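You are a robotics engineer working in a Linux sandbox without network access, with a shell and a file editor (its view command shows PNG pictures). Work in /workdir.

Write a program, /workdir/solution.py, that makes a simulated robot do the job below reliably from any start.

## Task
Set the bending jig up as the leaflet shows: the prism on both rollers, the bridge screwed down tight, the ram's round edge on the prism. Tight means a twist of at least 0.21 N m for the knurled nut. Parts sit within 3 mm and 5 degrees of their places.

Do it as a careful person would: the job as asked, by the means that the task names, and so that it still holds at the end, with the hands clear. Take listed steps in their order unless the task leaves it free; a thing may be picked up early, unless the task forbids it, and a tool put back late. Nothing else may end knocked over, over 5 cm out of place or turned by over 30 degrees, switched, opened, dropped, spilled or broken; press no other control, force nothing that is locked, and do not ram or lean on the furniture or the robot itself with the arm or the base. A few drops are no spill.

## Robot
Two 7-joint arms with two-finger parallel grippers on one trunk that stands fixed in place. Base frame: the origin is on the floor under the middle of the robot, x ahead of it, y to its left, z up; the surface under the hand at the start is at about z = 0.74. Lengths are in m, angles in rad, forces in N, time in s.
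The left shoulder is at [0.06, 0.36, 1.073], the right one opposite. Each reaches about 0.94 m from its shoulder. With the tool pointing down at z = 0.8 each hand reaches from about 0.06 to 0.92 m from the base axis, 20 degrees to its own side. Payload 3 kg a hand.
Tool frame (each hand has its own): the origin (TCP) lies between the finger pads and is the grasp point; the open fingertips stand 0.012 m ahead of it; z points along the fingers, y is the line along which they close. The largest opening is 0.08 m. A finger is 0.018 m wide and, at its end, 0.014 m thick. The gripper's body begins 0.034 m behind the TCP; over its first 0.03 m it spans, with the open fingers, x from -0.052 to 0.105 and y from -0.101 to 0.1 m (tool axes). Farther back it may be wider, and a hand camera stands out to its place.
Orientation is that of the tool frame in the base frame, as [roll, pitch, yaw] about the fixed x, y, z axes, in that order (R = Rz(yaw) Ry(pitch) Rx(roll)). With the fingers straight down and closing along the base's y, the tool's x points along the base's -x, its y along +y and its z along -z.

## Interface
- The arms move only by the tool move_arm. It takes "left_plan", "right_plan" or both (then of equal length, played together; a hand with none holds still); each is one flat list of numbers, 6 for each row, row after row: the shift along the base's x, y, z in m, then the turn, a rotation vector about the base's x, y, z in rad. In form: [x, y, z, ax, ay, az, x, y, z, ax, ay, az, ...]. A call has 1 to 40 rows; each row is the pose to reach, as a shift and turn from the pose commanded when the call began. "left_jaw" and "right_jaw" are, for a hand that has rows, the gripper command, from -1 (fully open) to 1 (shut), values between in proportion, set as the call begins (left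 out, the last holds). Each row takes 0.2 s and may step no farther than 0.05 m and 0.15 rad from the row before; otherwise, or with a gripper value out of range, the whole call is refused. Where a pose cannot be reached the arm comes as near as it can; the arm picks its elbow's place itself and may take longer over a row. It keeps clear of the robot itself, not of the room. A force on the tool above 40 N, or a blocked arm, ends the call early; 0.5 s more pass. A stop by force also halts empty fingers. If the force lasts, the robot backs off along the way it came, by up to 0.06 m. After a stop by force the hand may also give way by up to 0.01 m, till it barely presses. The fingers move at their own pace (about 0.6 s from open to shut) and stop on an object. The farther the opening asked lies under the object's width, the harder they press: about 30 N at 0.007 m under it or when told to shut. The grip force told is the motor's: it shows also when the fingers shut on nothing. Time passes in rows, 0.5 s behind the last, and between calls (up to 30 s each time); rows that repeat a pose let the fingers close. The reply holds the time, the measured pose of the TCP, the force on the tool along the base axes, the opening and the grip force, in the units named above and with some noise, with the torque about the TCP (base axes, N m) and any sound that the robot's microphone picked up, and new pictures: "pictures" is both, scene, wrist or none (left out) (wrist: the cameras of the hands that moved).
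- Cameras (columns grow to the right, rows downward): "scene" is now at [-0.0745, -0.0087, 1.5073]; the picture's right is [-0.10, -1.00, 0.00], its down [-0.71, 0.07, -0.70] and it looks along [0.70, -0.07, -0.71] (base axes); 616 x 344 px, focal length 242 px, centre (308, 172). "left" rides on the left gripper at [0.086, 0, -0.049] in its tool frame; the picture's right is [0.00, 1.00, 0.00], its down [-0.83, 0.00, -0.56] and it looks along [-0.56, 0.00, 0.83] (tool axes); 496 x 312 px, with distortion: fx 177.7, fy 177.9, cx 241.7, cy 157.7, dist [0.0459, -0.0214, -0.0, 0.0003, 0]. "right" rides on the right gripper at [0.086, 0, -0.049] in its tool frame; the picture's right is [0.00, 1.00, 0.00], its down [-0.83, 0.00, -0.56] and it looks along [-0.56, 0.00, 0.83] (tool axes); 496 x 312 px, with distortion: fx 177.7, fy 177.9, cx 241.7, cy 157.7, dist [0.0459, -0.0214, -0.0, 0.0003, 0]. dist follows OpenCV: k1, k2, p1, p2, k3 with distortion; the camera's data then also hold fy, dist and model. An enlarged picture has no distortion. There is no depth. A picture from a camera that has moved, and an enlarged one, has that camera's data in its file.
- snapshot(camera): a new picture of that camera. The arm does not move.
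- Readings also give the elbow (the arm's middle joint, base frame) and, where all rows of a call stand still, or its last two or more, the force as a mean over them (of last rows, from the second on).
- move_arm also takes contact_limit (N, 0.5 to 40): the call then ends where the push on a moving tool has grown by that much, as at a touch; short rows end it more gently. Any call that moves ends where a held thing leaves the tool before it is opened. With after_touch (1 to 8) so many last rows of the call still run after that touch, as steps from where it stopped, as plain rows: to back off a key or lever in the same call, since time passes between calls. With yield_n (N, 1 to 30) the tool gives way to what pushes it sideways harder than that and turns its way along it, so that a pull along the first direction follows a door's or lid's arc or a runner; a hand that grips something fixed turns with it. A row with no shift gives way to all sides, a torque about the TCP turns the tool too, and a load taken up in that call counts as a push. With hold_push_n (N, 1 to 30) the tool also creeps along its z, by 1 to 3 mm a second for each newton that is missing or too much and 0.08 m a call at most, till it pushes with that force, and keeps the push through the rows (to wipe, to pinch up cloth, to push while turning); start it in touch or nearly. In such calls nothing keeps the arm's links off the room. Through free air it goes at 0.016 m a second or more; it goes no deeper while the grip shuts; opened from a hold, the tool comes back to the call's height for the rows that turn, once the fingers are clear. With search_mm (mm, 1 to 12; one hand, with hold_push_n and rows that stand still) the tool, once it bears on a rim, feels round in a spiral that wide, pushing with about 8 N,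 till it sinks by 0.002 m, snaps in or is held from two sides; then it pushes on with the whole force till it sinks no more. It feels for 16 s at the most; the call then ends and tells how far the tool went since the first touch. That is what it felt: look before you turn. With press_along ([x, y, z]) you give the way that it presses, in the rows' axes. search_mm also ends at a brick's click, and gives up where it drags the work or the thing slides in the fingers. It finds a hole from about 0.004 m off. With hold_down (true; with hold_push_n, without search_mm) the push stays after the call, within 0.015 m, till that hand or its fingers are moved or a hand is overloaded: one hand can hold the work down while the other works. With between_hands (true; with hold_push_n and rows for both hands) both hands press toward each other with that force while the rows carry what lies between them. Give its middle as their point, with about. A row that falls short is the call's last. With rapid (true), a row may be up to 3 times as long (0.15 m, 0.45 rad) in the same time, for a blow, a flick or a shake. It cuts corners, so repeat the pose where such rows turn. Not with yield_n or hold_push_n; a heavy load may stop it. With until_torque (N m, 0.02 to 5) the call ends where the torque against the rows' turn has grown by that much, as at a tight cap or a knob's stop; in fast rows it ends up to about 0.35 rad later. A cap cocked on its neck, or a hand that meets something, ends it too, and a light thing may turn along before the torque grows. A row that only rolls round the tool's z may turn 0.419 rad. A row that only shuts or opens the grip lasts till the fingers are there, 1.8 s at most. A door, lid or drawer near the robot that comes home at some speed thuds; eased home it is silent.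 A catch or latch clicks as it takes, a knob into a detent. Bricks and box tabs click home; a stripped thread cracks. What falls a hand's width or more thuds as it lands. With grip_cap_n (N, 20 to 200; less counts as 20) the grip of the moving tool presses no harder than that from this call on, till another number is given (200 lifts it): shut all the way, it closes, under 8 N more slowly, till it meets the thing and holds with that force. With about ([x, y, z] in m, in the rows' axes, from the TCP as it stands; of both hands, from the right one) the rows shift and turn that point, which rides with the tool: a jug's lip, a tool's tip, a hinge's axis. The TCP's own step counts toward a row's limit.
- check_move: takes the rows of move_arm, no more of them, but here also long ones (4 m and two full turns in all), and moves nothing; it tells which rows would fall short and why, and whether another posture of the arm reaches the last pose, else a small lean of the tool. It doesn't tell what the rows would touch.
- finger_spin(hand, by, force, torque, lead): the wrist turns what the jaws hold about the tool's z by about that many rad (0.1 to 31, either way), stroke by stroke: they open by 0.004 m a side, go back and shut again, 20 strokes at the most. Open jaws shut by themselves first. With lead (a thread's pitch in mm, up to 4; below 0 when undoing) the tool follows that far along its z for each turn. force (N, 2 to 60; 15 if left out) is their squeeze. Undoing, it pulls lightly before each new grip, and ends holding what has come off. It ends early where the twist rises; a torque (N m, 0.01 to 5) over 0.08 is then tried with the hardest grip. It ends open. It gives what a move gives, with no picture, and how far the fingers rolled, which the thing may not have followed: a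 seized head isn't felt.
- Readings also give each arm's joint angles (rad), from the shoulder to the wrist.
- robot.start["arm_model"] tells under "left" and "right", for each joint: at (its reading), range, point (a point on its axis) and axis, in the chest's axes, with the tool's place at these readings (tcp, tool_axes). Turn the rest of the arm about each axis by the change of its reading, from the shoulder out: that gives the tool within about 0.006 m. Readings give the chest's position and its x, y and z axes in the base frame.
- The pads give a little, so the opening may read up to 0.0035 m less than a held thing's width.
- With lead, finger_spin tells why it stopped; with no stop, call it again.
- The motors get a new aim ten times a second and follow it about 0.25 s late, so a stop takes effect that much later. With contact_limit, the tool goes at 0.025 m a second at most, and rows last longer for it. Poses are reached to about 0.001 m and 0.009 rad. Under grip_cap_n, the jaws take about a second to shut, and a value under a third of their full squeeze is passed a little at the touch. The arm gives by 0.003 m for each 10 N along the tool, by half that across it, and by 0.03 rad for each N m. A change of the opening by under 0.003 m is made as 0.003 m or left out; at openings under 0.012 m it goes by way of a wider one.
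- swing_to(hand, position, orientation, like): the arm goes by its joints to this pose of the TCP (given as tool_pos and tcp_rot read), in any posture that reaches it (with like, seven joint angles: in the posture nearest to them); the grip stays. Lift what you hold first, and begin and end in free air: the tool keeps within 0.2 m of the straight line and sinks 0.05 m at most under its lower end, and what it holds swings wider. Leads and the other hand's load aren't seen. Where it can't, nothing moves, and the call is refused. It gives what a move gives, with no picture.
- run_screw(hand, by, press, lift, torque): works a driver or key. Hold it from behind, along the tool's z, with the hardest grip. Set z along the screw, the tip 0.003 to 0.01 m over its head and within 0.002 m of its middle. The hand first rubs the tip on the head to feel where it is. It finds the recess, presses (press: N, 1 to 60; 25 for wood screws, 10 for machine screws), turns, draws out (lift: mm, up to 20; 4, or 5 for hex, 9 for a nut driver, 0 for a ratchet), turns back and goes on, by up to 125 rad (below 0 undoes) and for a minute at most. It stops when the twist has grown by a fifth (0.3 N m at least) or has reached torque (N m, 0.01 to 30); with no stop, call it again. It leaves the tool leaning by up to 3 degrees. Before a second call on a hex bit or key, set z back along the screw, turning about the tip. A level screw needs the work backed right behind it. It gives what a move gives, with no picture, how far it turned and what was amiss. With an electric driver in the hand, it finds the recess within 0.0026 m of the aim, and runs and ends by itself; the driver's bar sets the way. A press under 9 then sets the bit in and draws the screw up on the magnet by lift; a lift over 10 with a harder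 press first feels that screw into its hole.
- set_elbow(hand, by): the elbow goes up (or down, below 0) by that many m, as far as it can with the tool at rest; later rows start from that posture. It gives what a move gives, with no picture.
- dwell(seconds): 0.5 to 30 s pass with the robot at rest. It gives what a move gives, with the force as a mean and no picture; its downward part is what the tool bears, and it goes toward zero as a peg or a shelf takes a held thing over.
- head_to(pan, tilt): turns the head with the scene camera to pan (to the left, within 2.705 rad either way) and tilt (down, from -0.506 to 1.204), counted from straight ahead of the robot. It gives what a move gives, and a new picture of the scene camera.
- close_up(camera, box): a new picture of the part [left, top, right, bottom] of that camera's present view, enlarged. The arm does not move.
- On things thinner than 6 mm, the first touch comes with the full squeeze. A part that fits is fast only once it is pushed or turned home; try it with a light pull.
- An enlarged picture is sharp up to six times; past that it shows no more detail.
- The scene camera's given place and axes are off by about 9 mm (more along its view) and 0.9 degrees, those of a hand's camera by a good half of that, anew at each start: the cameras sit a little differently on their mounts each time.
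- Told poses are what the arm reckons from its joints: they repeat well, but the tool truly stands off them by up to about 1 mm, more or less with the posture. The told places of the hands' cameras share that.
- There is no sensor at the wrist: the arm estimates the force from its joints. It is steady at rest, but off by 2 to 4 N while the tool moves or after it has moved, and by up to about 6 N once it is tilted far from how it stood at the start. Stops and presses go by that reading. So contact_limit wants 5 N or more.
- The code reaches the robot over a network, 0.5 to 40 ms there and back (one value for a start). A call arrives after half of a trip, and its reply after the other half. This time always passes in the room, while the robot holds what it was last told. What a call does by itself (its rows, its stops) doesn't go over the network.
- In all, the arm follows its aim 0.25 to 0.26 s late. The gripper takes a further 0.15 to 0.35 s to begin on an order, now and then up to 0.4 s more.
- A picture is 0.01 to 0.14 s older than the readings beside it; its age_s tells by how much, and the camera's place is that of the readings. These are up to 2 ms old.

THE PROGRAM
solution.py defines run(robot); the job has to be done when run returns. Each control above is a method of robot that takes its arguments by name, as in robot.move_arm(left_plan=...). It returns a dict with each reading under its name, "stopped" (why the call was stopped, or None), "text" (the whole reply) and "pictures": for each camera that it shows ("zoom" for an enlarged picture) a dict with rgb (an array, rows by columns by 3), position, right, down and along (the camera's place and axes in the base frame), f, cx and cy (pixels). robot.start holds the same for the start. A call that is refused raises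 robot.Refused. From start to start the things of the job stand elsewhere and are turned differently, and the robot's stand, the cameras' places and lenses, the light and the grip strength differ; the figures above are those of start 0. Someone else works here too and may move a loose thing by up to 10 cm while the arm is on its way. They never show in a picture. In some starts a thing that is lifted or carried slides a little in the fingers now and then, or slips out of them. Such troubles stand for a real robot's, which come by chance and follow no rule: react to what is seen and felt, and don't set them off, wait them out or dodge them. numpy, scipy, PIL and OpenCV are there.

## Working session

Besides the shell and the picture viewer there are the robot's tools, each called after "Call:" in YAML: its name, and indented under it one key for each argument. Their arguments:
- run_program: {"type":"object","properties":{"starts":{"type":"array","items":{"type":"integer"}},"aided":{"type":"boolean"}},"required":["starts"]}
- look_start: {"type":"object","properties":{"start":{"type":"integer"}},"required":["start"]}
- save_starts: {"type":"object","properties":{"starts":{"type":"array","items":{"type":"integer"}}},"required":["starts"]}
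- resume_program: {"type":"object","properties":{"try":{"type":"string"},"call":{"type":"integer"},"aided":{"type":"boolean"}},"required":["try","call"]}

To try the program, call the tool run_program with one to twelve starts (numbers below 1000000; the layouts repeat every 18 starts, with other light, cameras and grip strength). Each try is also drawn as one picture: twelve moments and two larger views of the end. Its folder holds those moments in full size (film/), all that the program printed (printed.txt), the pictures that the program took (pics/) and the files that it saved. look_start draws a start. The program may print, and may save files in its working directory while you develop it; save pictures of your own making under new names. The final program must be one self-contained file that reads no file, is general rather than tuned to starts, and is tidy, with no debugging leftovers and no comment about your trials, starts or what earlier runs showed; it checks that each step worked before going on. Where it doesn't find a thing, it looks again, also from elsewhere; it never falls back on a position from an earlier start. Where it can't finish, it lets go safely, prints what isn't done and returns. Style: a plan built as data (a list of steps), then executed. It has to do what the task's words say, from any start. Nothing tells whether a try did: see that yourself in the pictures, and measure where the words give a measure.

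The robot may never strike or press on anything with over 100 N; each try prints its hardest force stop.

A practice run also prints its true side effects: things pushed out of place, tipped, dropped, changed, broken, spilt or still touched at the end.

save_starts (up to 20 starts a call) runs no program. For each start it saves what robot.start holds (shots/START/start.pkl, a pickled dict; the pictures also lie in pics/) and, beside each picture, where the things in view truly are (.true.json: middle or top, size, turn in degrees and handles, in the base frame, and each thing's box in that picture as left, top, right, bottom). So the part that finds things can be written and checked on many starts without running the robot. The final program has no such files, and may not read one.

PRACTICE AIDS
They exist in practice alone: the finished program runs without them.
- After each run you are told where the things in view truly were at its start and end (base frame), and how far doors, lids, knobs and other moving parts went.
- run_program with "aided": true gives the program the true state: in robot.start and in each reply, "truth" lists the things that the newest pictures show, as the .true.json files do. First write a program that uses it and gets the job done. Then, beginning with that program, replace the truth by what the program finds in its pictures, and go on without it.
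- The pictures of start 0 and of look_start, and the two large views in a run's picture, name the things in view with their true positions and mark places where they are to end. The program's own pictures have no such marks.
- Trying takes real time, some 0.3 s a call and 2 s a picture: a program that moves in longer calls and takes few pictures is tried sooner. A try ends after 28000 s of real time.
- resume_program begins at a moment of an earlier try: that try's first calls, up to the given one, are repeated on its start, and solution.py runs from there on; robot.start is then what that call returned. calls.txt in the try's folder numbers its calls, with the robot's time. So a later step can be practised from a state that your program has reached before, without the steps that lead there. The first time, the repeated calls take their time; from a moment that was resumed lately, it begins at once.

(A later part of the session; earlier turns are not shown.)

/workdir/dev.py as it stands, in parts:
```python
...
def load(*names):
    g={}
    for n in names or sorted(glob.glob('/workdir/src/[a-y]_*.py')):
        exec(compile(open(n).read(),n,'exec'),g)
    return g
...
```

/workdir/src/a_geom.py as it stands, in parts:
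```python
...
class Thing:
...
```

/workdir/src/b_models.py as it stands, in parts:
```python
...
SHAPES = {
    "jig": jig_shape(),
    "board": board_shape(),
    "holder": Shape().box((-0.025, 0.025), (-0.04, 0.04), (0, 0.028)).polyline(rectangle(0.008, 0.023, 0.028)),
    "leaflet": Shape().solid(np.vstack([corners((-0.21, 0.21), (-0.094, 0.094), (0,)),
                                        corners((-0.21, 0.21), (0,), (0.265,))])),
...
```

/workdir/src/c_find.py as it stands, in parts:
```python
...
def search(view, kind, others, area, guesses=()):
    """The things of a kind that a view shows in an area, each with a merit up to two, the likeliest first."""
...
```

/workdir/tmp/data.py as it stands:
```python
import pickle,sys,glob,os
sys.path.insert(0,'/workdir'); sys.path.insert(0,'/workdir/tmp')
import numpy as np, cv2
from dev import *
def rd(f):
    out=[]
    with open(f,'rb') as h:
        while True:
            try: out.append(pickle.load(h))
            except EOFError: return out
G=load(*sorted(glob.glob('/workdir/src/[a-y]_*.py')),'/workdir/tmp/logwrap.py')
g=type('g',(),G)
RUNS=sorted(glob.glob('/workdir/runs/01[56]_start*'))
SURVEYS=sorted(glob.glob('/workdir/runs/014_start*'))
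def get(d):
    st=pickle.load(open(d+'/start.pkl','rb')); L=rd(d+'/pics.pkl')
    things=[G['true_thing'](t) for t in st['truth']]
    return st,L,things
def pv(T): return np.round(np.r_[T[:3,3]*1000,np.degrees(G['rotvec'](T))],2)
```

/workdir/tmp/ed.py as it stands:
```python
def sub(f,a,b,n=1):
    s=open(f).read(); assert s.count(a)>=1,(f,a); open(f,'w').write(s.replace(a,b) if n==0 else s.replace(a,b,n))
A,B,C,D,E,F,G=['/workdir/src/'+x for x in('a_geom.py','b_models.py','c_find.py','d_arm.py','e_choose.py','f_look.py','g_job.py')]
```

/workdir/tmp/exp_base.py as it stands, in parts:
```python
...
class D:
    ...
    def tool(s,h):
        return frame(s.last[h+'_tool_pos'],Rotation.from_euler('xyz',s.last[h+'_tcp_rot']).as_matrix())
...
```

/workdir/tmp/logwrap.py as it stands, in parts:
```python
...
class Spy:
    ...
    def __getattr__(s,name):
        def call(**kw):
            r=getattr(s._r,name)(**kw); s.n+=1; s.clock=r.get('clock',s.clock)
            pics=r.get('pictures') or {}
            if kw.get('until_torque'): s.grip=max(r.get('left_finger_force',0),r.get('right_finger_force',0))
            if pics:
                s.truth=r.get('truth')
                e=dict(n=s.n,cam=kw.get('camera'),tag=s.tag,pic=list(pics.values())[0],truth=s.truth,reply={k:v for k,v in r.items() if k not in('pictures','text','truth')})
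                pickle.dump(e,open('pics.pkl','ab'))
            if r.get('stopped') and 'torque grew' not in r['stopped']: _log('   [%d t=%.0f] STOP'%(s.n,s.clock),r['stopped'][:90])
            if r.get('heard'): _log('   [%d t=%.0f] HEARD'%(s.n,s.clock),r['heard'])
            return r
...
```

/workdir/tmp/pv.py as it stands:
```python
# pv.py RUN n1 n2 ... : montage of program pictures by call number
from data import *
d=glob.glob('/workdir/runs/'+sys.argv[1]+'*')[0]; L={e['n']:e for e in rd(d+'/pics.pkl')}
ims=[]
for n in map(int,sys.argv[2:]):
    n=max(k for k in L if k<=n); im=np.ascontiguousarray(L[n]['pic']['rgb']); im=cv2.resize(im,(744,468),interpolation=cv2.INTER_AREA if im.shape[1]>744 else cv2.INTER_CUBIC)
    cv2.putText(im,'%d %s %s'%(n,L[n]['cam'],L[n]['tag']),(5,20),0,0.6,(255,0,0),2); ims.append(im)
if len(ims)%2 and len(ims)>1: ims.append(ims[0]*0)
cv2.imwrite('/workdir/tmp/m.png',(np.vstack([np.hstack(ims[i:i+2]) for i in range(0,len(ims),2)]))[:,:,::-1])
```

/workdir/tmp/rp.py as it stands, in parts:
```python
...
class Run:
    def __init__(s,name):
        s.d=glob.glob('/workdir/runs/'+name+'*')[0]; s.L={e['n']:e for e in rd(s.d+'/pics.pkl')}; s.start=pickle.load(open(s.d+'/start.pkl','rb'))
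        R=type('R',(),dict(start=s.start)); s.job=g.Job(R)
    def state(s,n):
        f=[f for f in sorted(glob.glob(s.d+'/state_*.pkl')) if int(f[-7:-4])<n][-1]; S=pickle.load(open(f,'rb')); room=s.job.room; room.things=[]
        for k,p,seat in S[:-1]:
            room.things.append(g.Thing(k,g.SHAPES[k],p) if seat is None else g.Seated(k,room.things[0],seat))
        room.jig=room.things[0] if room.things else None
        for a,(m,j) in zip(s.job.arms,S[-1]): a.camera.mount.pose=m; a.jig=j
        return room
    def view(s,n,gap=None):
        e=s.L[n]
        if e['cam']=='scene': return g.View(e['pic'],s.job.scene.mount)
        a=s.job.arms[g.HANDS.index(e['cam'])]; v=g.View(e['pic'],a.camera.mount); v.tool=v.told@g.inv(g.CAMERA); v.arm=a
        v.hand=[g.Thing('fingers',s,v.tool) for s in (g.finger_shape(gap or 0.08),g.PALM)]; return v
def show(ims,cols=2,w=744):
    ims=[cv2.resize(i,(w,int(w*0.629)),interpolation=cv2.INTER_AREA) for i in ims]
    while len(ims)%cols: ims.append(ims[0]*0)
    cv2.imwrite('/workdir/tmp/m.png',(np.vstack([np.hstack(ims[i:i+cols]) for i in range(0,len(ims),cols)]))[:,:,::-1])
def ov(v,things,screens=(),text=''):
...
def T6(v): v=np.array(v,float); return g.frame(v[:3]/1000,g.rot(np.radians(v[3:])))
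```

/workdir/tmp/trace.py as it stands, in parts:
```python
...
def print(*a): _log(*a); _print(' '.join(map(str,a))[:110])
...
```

```bash
cd /workdir/tmp; cat > u1.py <<'E'
from rp import *
R=Run('021_start5'); room=R.state(479); ims=[]
room.things=[t for t in room.things if not(t.kind=='nut' and t.seat is None)]
for n in (475,478,479,481):
    v=R.view(n,0.027); room.jig.pose=v.arm.jig; load=g.Thing('nut',g.SHAPES['nut'],v.tool@T6([-12.7,-0.1,7.4,126.6,-0.2,127.8]))
    ims.append(ov(v,[t for t in room.things if t.kind=='jig' or t.seat is not None]+[load,v.hand[0]],room.things+[load],n))
show(ims); print(pv(v.arm.jig),pv(v.mount.pose))
E
python3 u1.py; sed -n 3,7p ../runs/021_start5/trace.txt | cut -c1-200; grep measure_jig ../runs/021_start5/trace.txt | cut -c1-170 | head -20
```

```text
      jig [793.5, -11.0, 810.0] yaw 89 tilt 0 err [35.5, -1.0, 0.0] tilt 0
      leaflet [1089.3, -25.5, 872.5] yaw 87 tilt 0  
   9   18 calibrate [0.75 0.65 0.59] mount [2.0, 1.7, -10.5, 0.3, -0.2, 0.5] jig jig [760.8, -10.6, 810.0] yaw -89 tilt 0 err [2.8, -0.6, 0.0] tilt 0 
  16   38 calibrate [0.82 0.76 0.82] mount [-3.7, 1.6, 9.3, 0.5, -0.1, -0.2] jig jig [757.5, -10.5, 810.0] yaw -90 tilt 0 err [-0.5, -0.5, 0.0] tilt 0 
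  18   48 calibrate [0.9] mount [0.3, 3.0, 5.0, -1.0, 0.1, -0.7] jig jig [757.5, -10.5, 810.0] yaw -90 tilt 0 err [-0.5, -0.5, 0.0] tilt 0 
  93  185   measure_jig [0.87, 0.73] d [-3.4, -1.4, 0.8, 0.0, -0.3, 0.1] err [1.3, 3.1, 0.8] tilt 0 tool [758.7, -59.2, 814.0] yaw 2 lean 14 
  95  188   measure_jig [0.92, 0.67] d [-3.5, -1.3, 1.1, -0.1, -0.3, 0.1] err [1.6, 3.2, 1.1] tilt 0 tool [757.3, -55.7, 803.2] yaw 2 lean 13 
 103  198  measure_jig [0.71, 0.95] d [-2.5, -1.2, 0.4, 0.1, -0.6, 0.1] err [1.4, 2.5, 0.4] tilt 0 tool [758.6, -55.8, 840.8] yaw 2 lean 13 
 178  315   measure_jig [0.86, 0.69] d [-0.0, 1.3, 0.0, -0.0, -0.3, -0.0] err [2.8, 2.2, 0.0] tilt 0 tool [757.5, 42.1, 813.4] yaw 1 lean 1 
 180  318   measure_jig [0.87, 0.69] d [-0.0, 1.2, 0.2, -0.0, -0.3, -0.0] err [2.7, 2.3, 0.2] tilt 0 tool [759.4, 42.0, 802.1] yaw 1 lean 0 
 188  328  measure_jig [0.82, 0.92] d [0.9, 1.1, 0.7, 0.2, -0.6, -0.1] err [2.4, 1.7, 0.7] tilt 0 tool [759.3, 41.8, 838.2] yaw 1 lean 1 
 202  354   measure_jig [0.81, 0.86] d [1.1, 0.1, 0.4, -0.0, -0.0, -0.1] err [-0.5, 0.1, 0.4] tilt 0 tool [757.5, -40.4, 840.3] yaw 91 lean 1 
 204  355   measure_jig [0.91, 0.83] d [1.1, 0.1, 0.7, -0.1, -0.0, -0.1] err [-0.5, 0.1, 0.7] tilt 0 tool [758.0, -40.6, 829.3] yaw 90 lean 1 
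 212  366  measure_jig [0.87, 0.9] d [1.1, 0.1, 0.8, -0.1, -0.0, -0.1] err [-0.5, 0.0, 0.8] tilt 0 tool [757.8, -40.8, 859.6] yaw 90 lean 1 
 225  383   measure_jig [0.88, 0.74] d [0.5, 0.8, 0.4, 0.0, -0.0, -0.0] err [0.2, -0.4, 0.4] tilt 0 tool [756.4, -9.8, 912.3] yaw 0 lean 0 
 227  385   measure_jig [0.85, 0.74] d [0.4, 0.7, 0.4, 0.0, -0.0, -0.0] err [0.1, -0.3, 0.4] tilt 0 tool [757.2, -10.7, 902.4] yaw 0 lean 0 
 229  386   measure_jig [0.86, 0.74] d [0.5, 0.8, 0.5, 0.0, -0.0, -0.0] err [0.2, -0.4, 0.5] tilt 0 tool [757.4, -10.0, 900.9] yaw 0 lean 0 
 237  399  measure_jig [0.75, 0.82] d [0.5, 0.5, 0.7, 0.0, -0.0, -0.0] err [-0.1, -0.5, 0.7] tilt 0 tool [756.9, -10.8, 911.2] yaw 0 lean 0 
 280  497   measure_jig [0.96, 0.86] d [-0.3, 0.1, 0.4, -0.0, -0.0, -0.0] err [-0.0, -0.2, 0.4] tilt 0 tool [803.6, -11.2, 913.1] yaw 30 lean 10 
 282  498   measure_jig [0.96, 0.86] d [-0.3, 0.1, 0.3, 0.0, -0.0, -0.0] err [-0.0, -0.2, 0.3] tilt 0 tool [804.7, -11.1, 901.1] yaw 30 lean 10 
 290  508  measure_jig [0.91, 1.0] d [-0.4, -0.1, 0.1, -0.0, -0.0, 0.0] err [-0.2, -0.1, 0.1] tilt 0 tool [804.1, -11.6, 937.4] yaw 30 lean 10 
 293  510 measure_jig [0.95, 0.0] d [0.1, 0.0, 0.1, 0.0, -0.0, 0.0] err [-0.2, -0.2, 0.1] tilt 0 tool [803.7, -11.2, 914.1] yaw 30 lean 20 
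 442  750  measure_jig [0.95, 1.0] d [0.3, -0.1, 0.3, -0.0, 0.0, -0.1] err [-0.3, -0.5, 0.3] tilt 0 tool [803.6, -11.2, 918.5] yaw 22 lean 20 
 479  866   measure_jig [0.79, 0.68] d [-0.0, -3.5, 0.0, -0.0, -0.0, -0.1] err [-0.5, -0.6, 0.0] tilt 0 tool [711.0, -4.0, 908.4] yaw 106 lean 91 
 481  868   measure_jig [0.94, 0.77] d [-0.0, -3.3, -0.0, -0.0, -0.0, -0.1] err [-0.3, -0.6, -0.0] tilt 0 tool [707.2, -4.7, 897.4] yaw 106 lean 90 Traceback (most recent call last):
  File "/workdir/tmp/u1.py", line 5, in <module>
    v=R.view(n,0.027); room.jig.pose=v.arm.jig; load=g.Thing('nut',g.SHAPES['nut'],v.tool@T6([-12.7,-0.1,7.4,126.6,-0.2,127.8]))
  File "/workdir/tmp/rp.py", line 15, in view
    e=s.L[n]
      ~~~^^^
KeyError: 475
```

View /workdir/tmp/m.png

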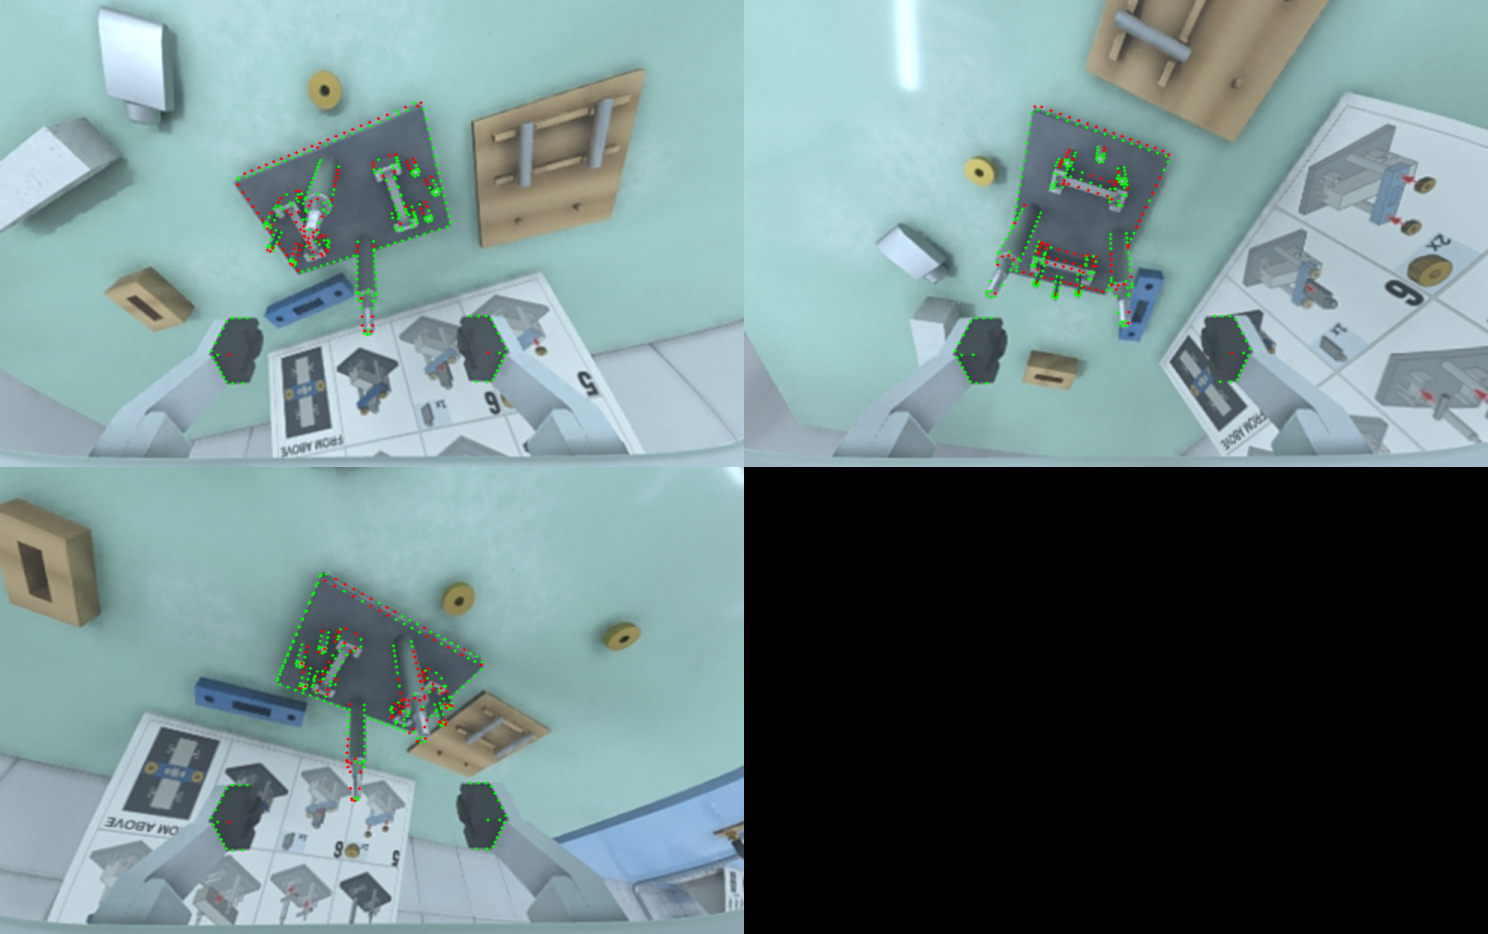

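```bash
cd /workdir/tmp; ls -la ../runs/021_start5/ | head -8; ls ../runs/021_start5/pics | wc -l;  ls ../runs/021_start5/pics | tail -5; python3 - <<'E'
from rp import *
R=Run('021_start5'); print(list(R.L)[-8:],len(R.L))
E
df -h /workdir | tail -1; du -sh ../runs
```

```text
total 119260
drwxr-xr-x  4 agent agent      4096 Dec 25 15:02 .
drwxr-xr-x 82 agent agent      4096 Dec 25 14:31 ..
-rw-r--r--  1 agent agent     12704 Jan  1  1970 calls.txt
drwxr-xr-x  2 agent agent      4096 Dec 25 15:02 film
-rw-r--r--  1 agent agent   1199198 Jan  1  1970 film.png
drwxr-xr-x  2 agent agent     20480 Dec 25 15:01 pics
-rw-r--r--  1 agent agent 119085399 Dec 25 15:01 pics.pkl
478
659_right.png
661_right.json
661_right.png
663_right.json
663_right.png
[344, 346, 349, 351, 353, 354, 356, 358] 140
/dev/vda        252G  4.9G   77G   6% /
3.4G	../runs
```

```bash
cd /workdir/tmp; ls ../runs/021_start5/pics | head -12; cat ../runs/021_start5/pics/659_right.json | head -40 | tr -d ' \n' | cut -c1-600; echo; grep -nE "snapshot|close_up" ../runs/021_start5/calls.txt | head -5;  grep -cE "snapshot|close_up" ../runs/021_start5/calls.txt; ls ../runs/021_start5/pics/*.png | wc -l; python3 -c "
from data import *
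L=rd('/workdir/runs/021_start5/pics.pkl'); print({k:(v if k!='rgb' else v.shape) for k,v in L[1]['pic'].items()}); print([(e['n'],e['cam']) for e in L[:6]])"
```

```text
000_left.json
000_left.png
000_right.json
000_right.png
000_scene.json
000_scene.png
004_zoom.json
004_zoom.png
007_left.json
007_left.png
009_left.json
009_left.png
{"position":[0.5643,-0.2445,1.0289],"right":[-0.764,0.6453,-0.0039],"down":[0.5337,0.6354,0.5581],"along":[0.3626,0.4244,-0.8298],"f":177.7,"cx":241.7,"cy":157.7,"fy":177.9,"dist":[0.0459,-0.0214,-0.0,0.0003,0],"model":"radial","age_s":0.031}

3:3 5.5 s close_up
5:5 11.3 s snapshot
7:7 13.6 s snapshot
9:9 17.6 s snapshot
12:12 32.2 s snapshot
236
239
{'position': array([0.6471, 0.0434, 0.9979]), 'right': array([ 0.3428,  0.9394, -0.0051]), 'down': array([ 0.7783, -0.2809,  0.5615]), 'along': array([ 0.5261, -0.1963, -0.8275]), 'f': 177.7, 'cx': 241.7, 'cy': 157.7, 'fy': 177.9, 'dist': array([ 0.0459, -0.0214, -0.    ,  0.0003,  0.    ]), 'model': 'radial', 'age_s': 0.03, 'rgb': (312, 496, 3)}
[(3, 'scene'), (5, 'left'), (7, 'left'), (9, 'left'), (12, 'right'), (14, 'right')]
```

```bash
cd /workdir/tmp; cat >> data.py <<'E'
import json,re
class Lazy(dict):
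    def __missing__(s,k):
        if k!='rgb': raise KeyError(k)
        s[k]=cv2.imread(s['file'])[:,:,::-1].copy(); return s[k]
def pictures(d):
    meta={e['n']:e for e in rd(d+'/pics.pkl')} if os.path.exists(d+'/pics.pkl') else {}
    ns=[int(l.split()[0]) for l in open(d+'/calls.txt') if re.search('snapshot|close_up',l)]
    fs=sorted([f for f in glob.glob(d+'/pics/*.png') if not os.path.basename(f).startswith('000_')],key=lambda f:int(os.path.basename(f).split('_')[0])); out={}
    for n,f in zip(ns,fs):
        p=Lazy(json.load(open(f[:-3]+'json'))); p['file']=f; e=dict(meta.get(n,{}))
        for k in('position','right','down','along'): p[k]=np.array(p[k])
        cam=f[:-4].split('_')[-1]
        if cam=='zoom': cam=e.get('cam') or ('scene' if p['position'][2]>1.4 else last)
        if cam!='scene': last=cam
        e.update(n=n,pic=p,cam=cam); e.setdefault('tag',''); e.setdefault('truth',None); out[n]=e
    return out
E
python3 - <<'E'
from ed import *
sub('rp.py',"s.L={e['n']:e for e in rd(s.d+'/pics.pkl')}","s.L=pictures(s.d)")
sub('pv.py',"L={e['n']:e for e in rd(d+'/pics.pkl')}","L=pictures(d)")
sub('logwrap.py',"pic=list(pics.values())[0],truth=s.truth,","truth=s.truth,")
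E
python3 u1.py
```

```text
Traceback (most recent call last):
  File "/workdir/tmp/u1.py", line 5, in <module>
    v=R.view(n,0.027); room.jig.pose=v.arm.jig; load=g.Thing('nut',g.SHAPES['nut'],v.tool@T6([-12.7,-0.1,7.4,126.6,-0.2,127.8]))
  File "/workdir/tmp/rp.py", line 15, in view
    e=s.L[n]
      ~~~^^^
KeyError: 475
```

View /workdir/tmp/m.png

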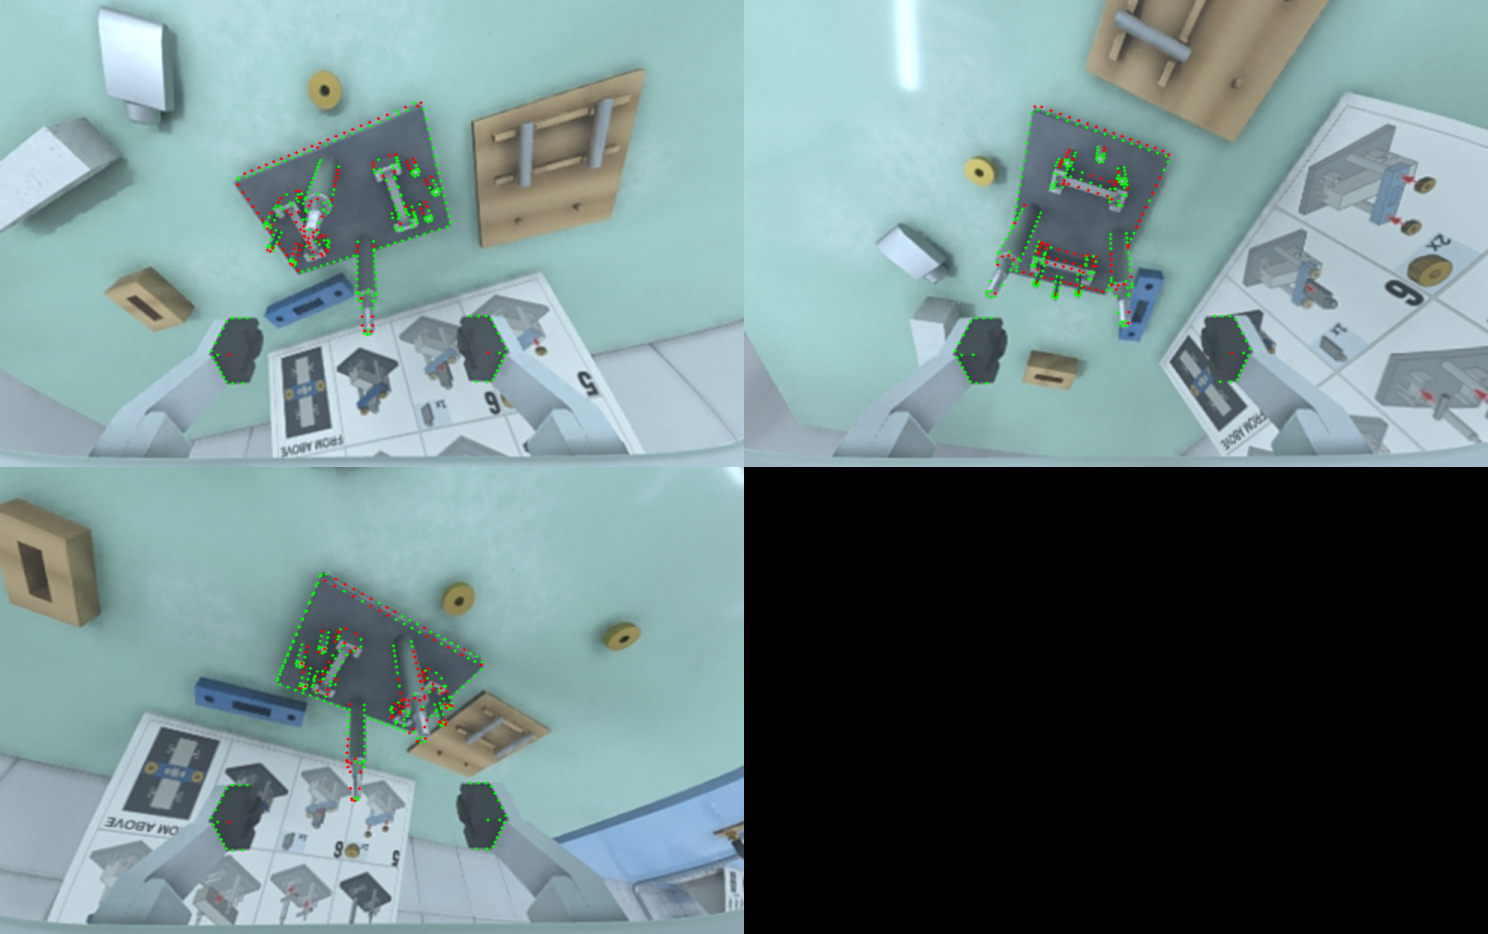

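```bash
cd /workdir/tmp; sed -n '470,482p' ../runs/021_start5/calls.txt; python3 - <<'E'
from rp import *
R=Run('021_start5'); print([n for n in R.L if 460<n<490],len(R.L))
L=rd(R.d+'/pics.pkl'); print([e['n'] for e in L][:40]); print(list(R.L)[:40]); print([n for n in R.L if n not in [e['n'] for e in L]][:10])
E
```

```text
470 851.1 s move_arm
471 851.1 s close_up
472 852.1 s move_arm
473 853.7 s move_arm
474 855.8 s move_arm
475 855.8 s close_up
476 864.7 s move_arm
477 866.2 s move_arm
478 866.3 s snapshot
479 866.3 s close_up
480 868.2 s move_arm
481 868.2 s close_up
482 869.9 s move_arm
[] 140
[3, 5, 7, 9, 12, 14, 16, 18, 19, 20, 21, 22, 24, 25, 26, 28, 30, 31, 33, 34, 37, 41, 43, 44, 46, 53, 54, 56, 57, 60, 64, 66, 67, 69, 76, 77, 79, 80, 83, 87]
[3, 5, 7, 9, 12, 14, 16, 18, 19, 20, 21, 22, 24, 25, 26, 28, 30, 31, 33, 34, 37, 41, 43, 44, 46, 53, 54, 56, 57, 60, 64, 66, 67, 69, 76, 77, 79, 80, 83, 87]
[]
```

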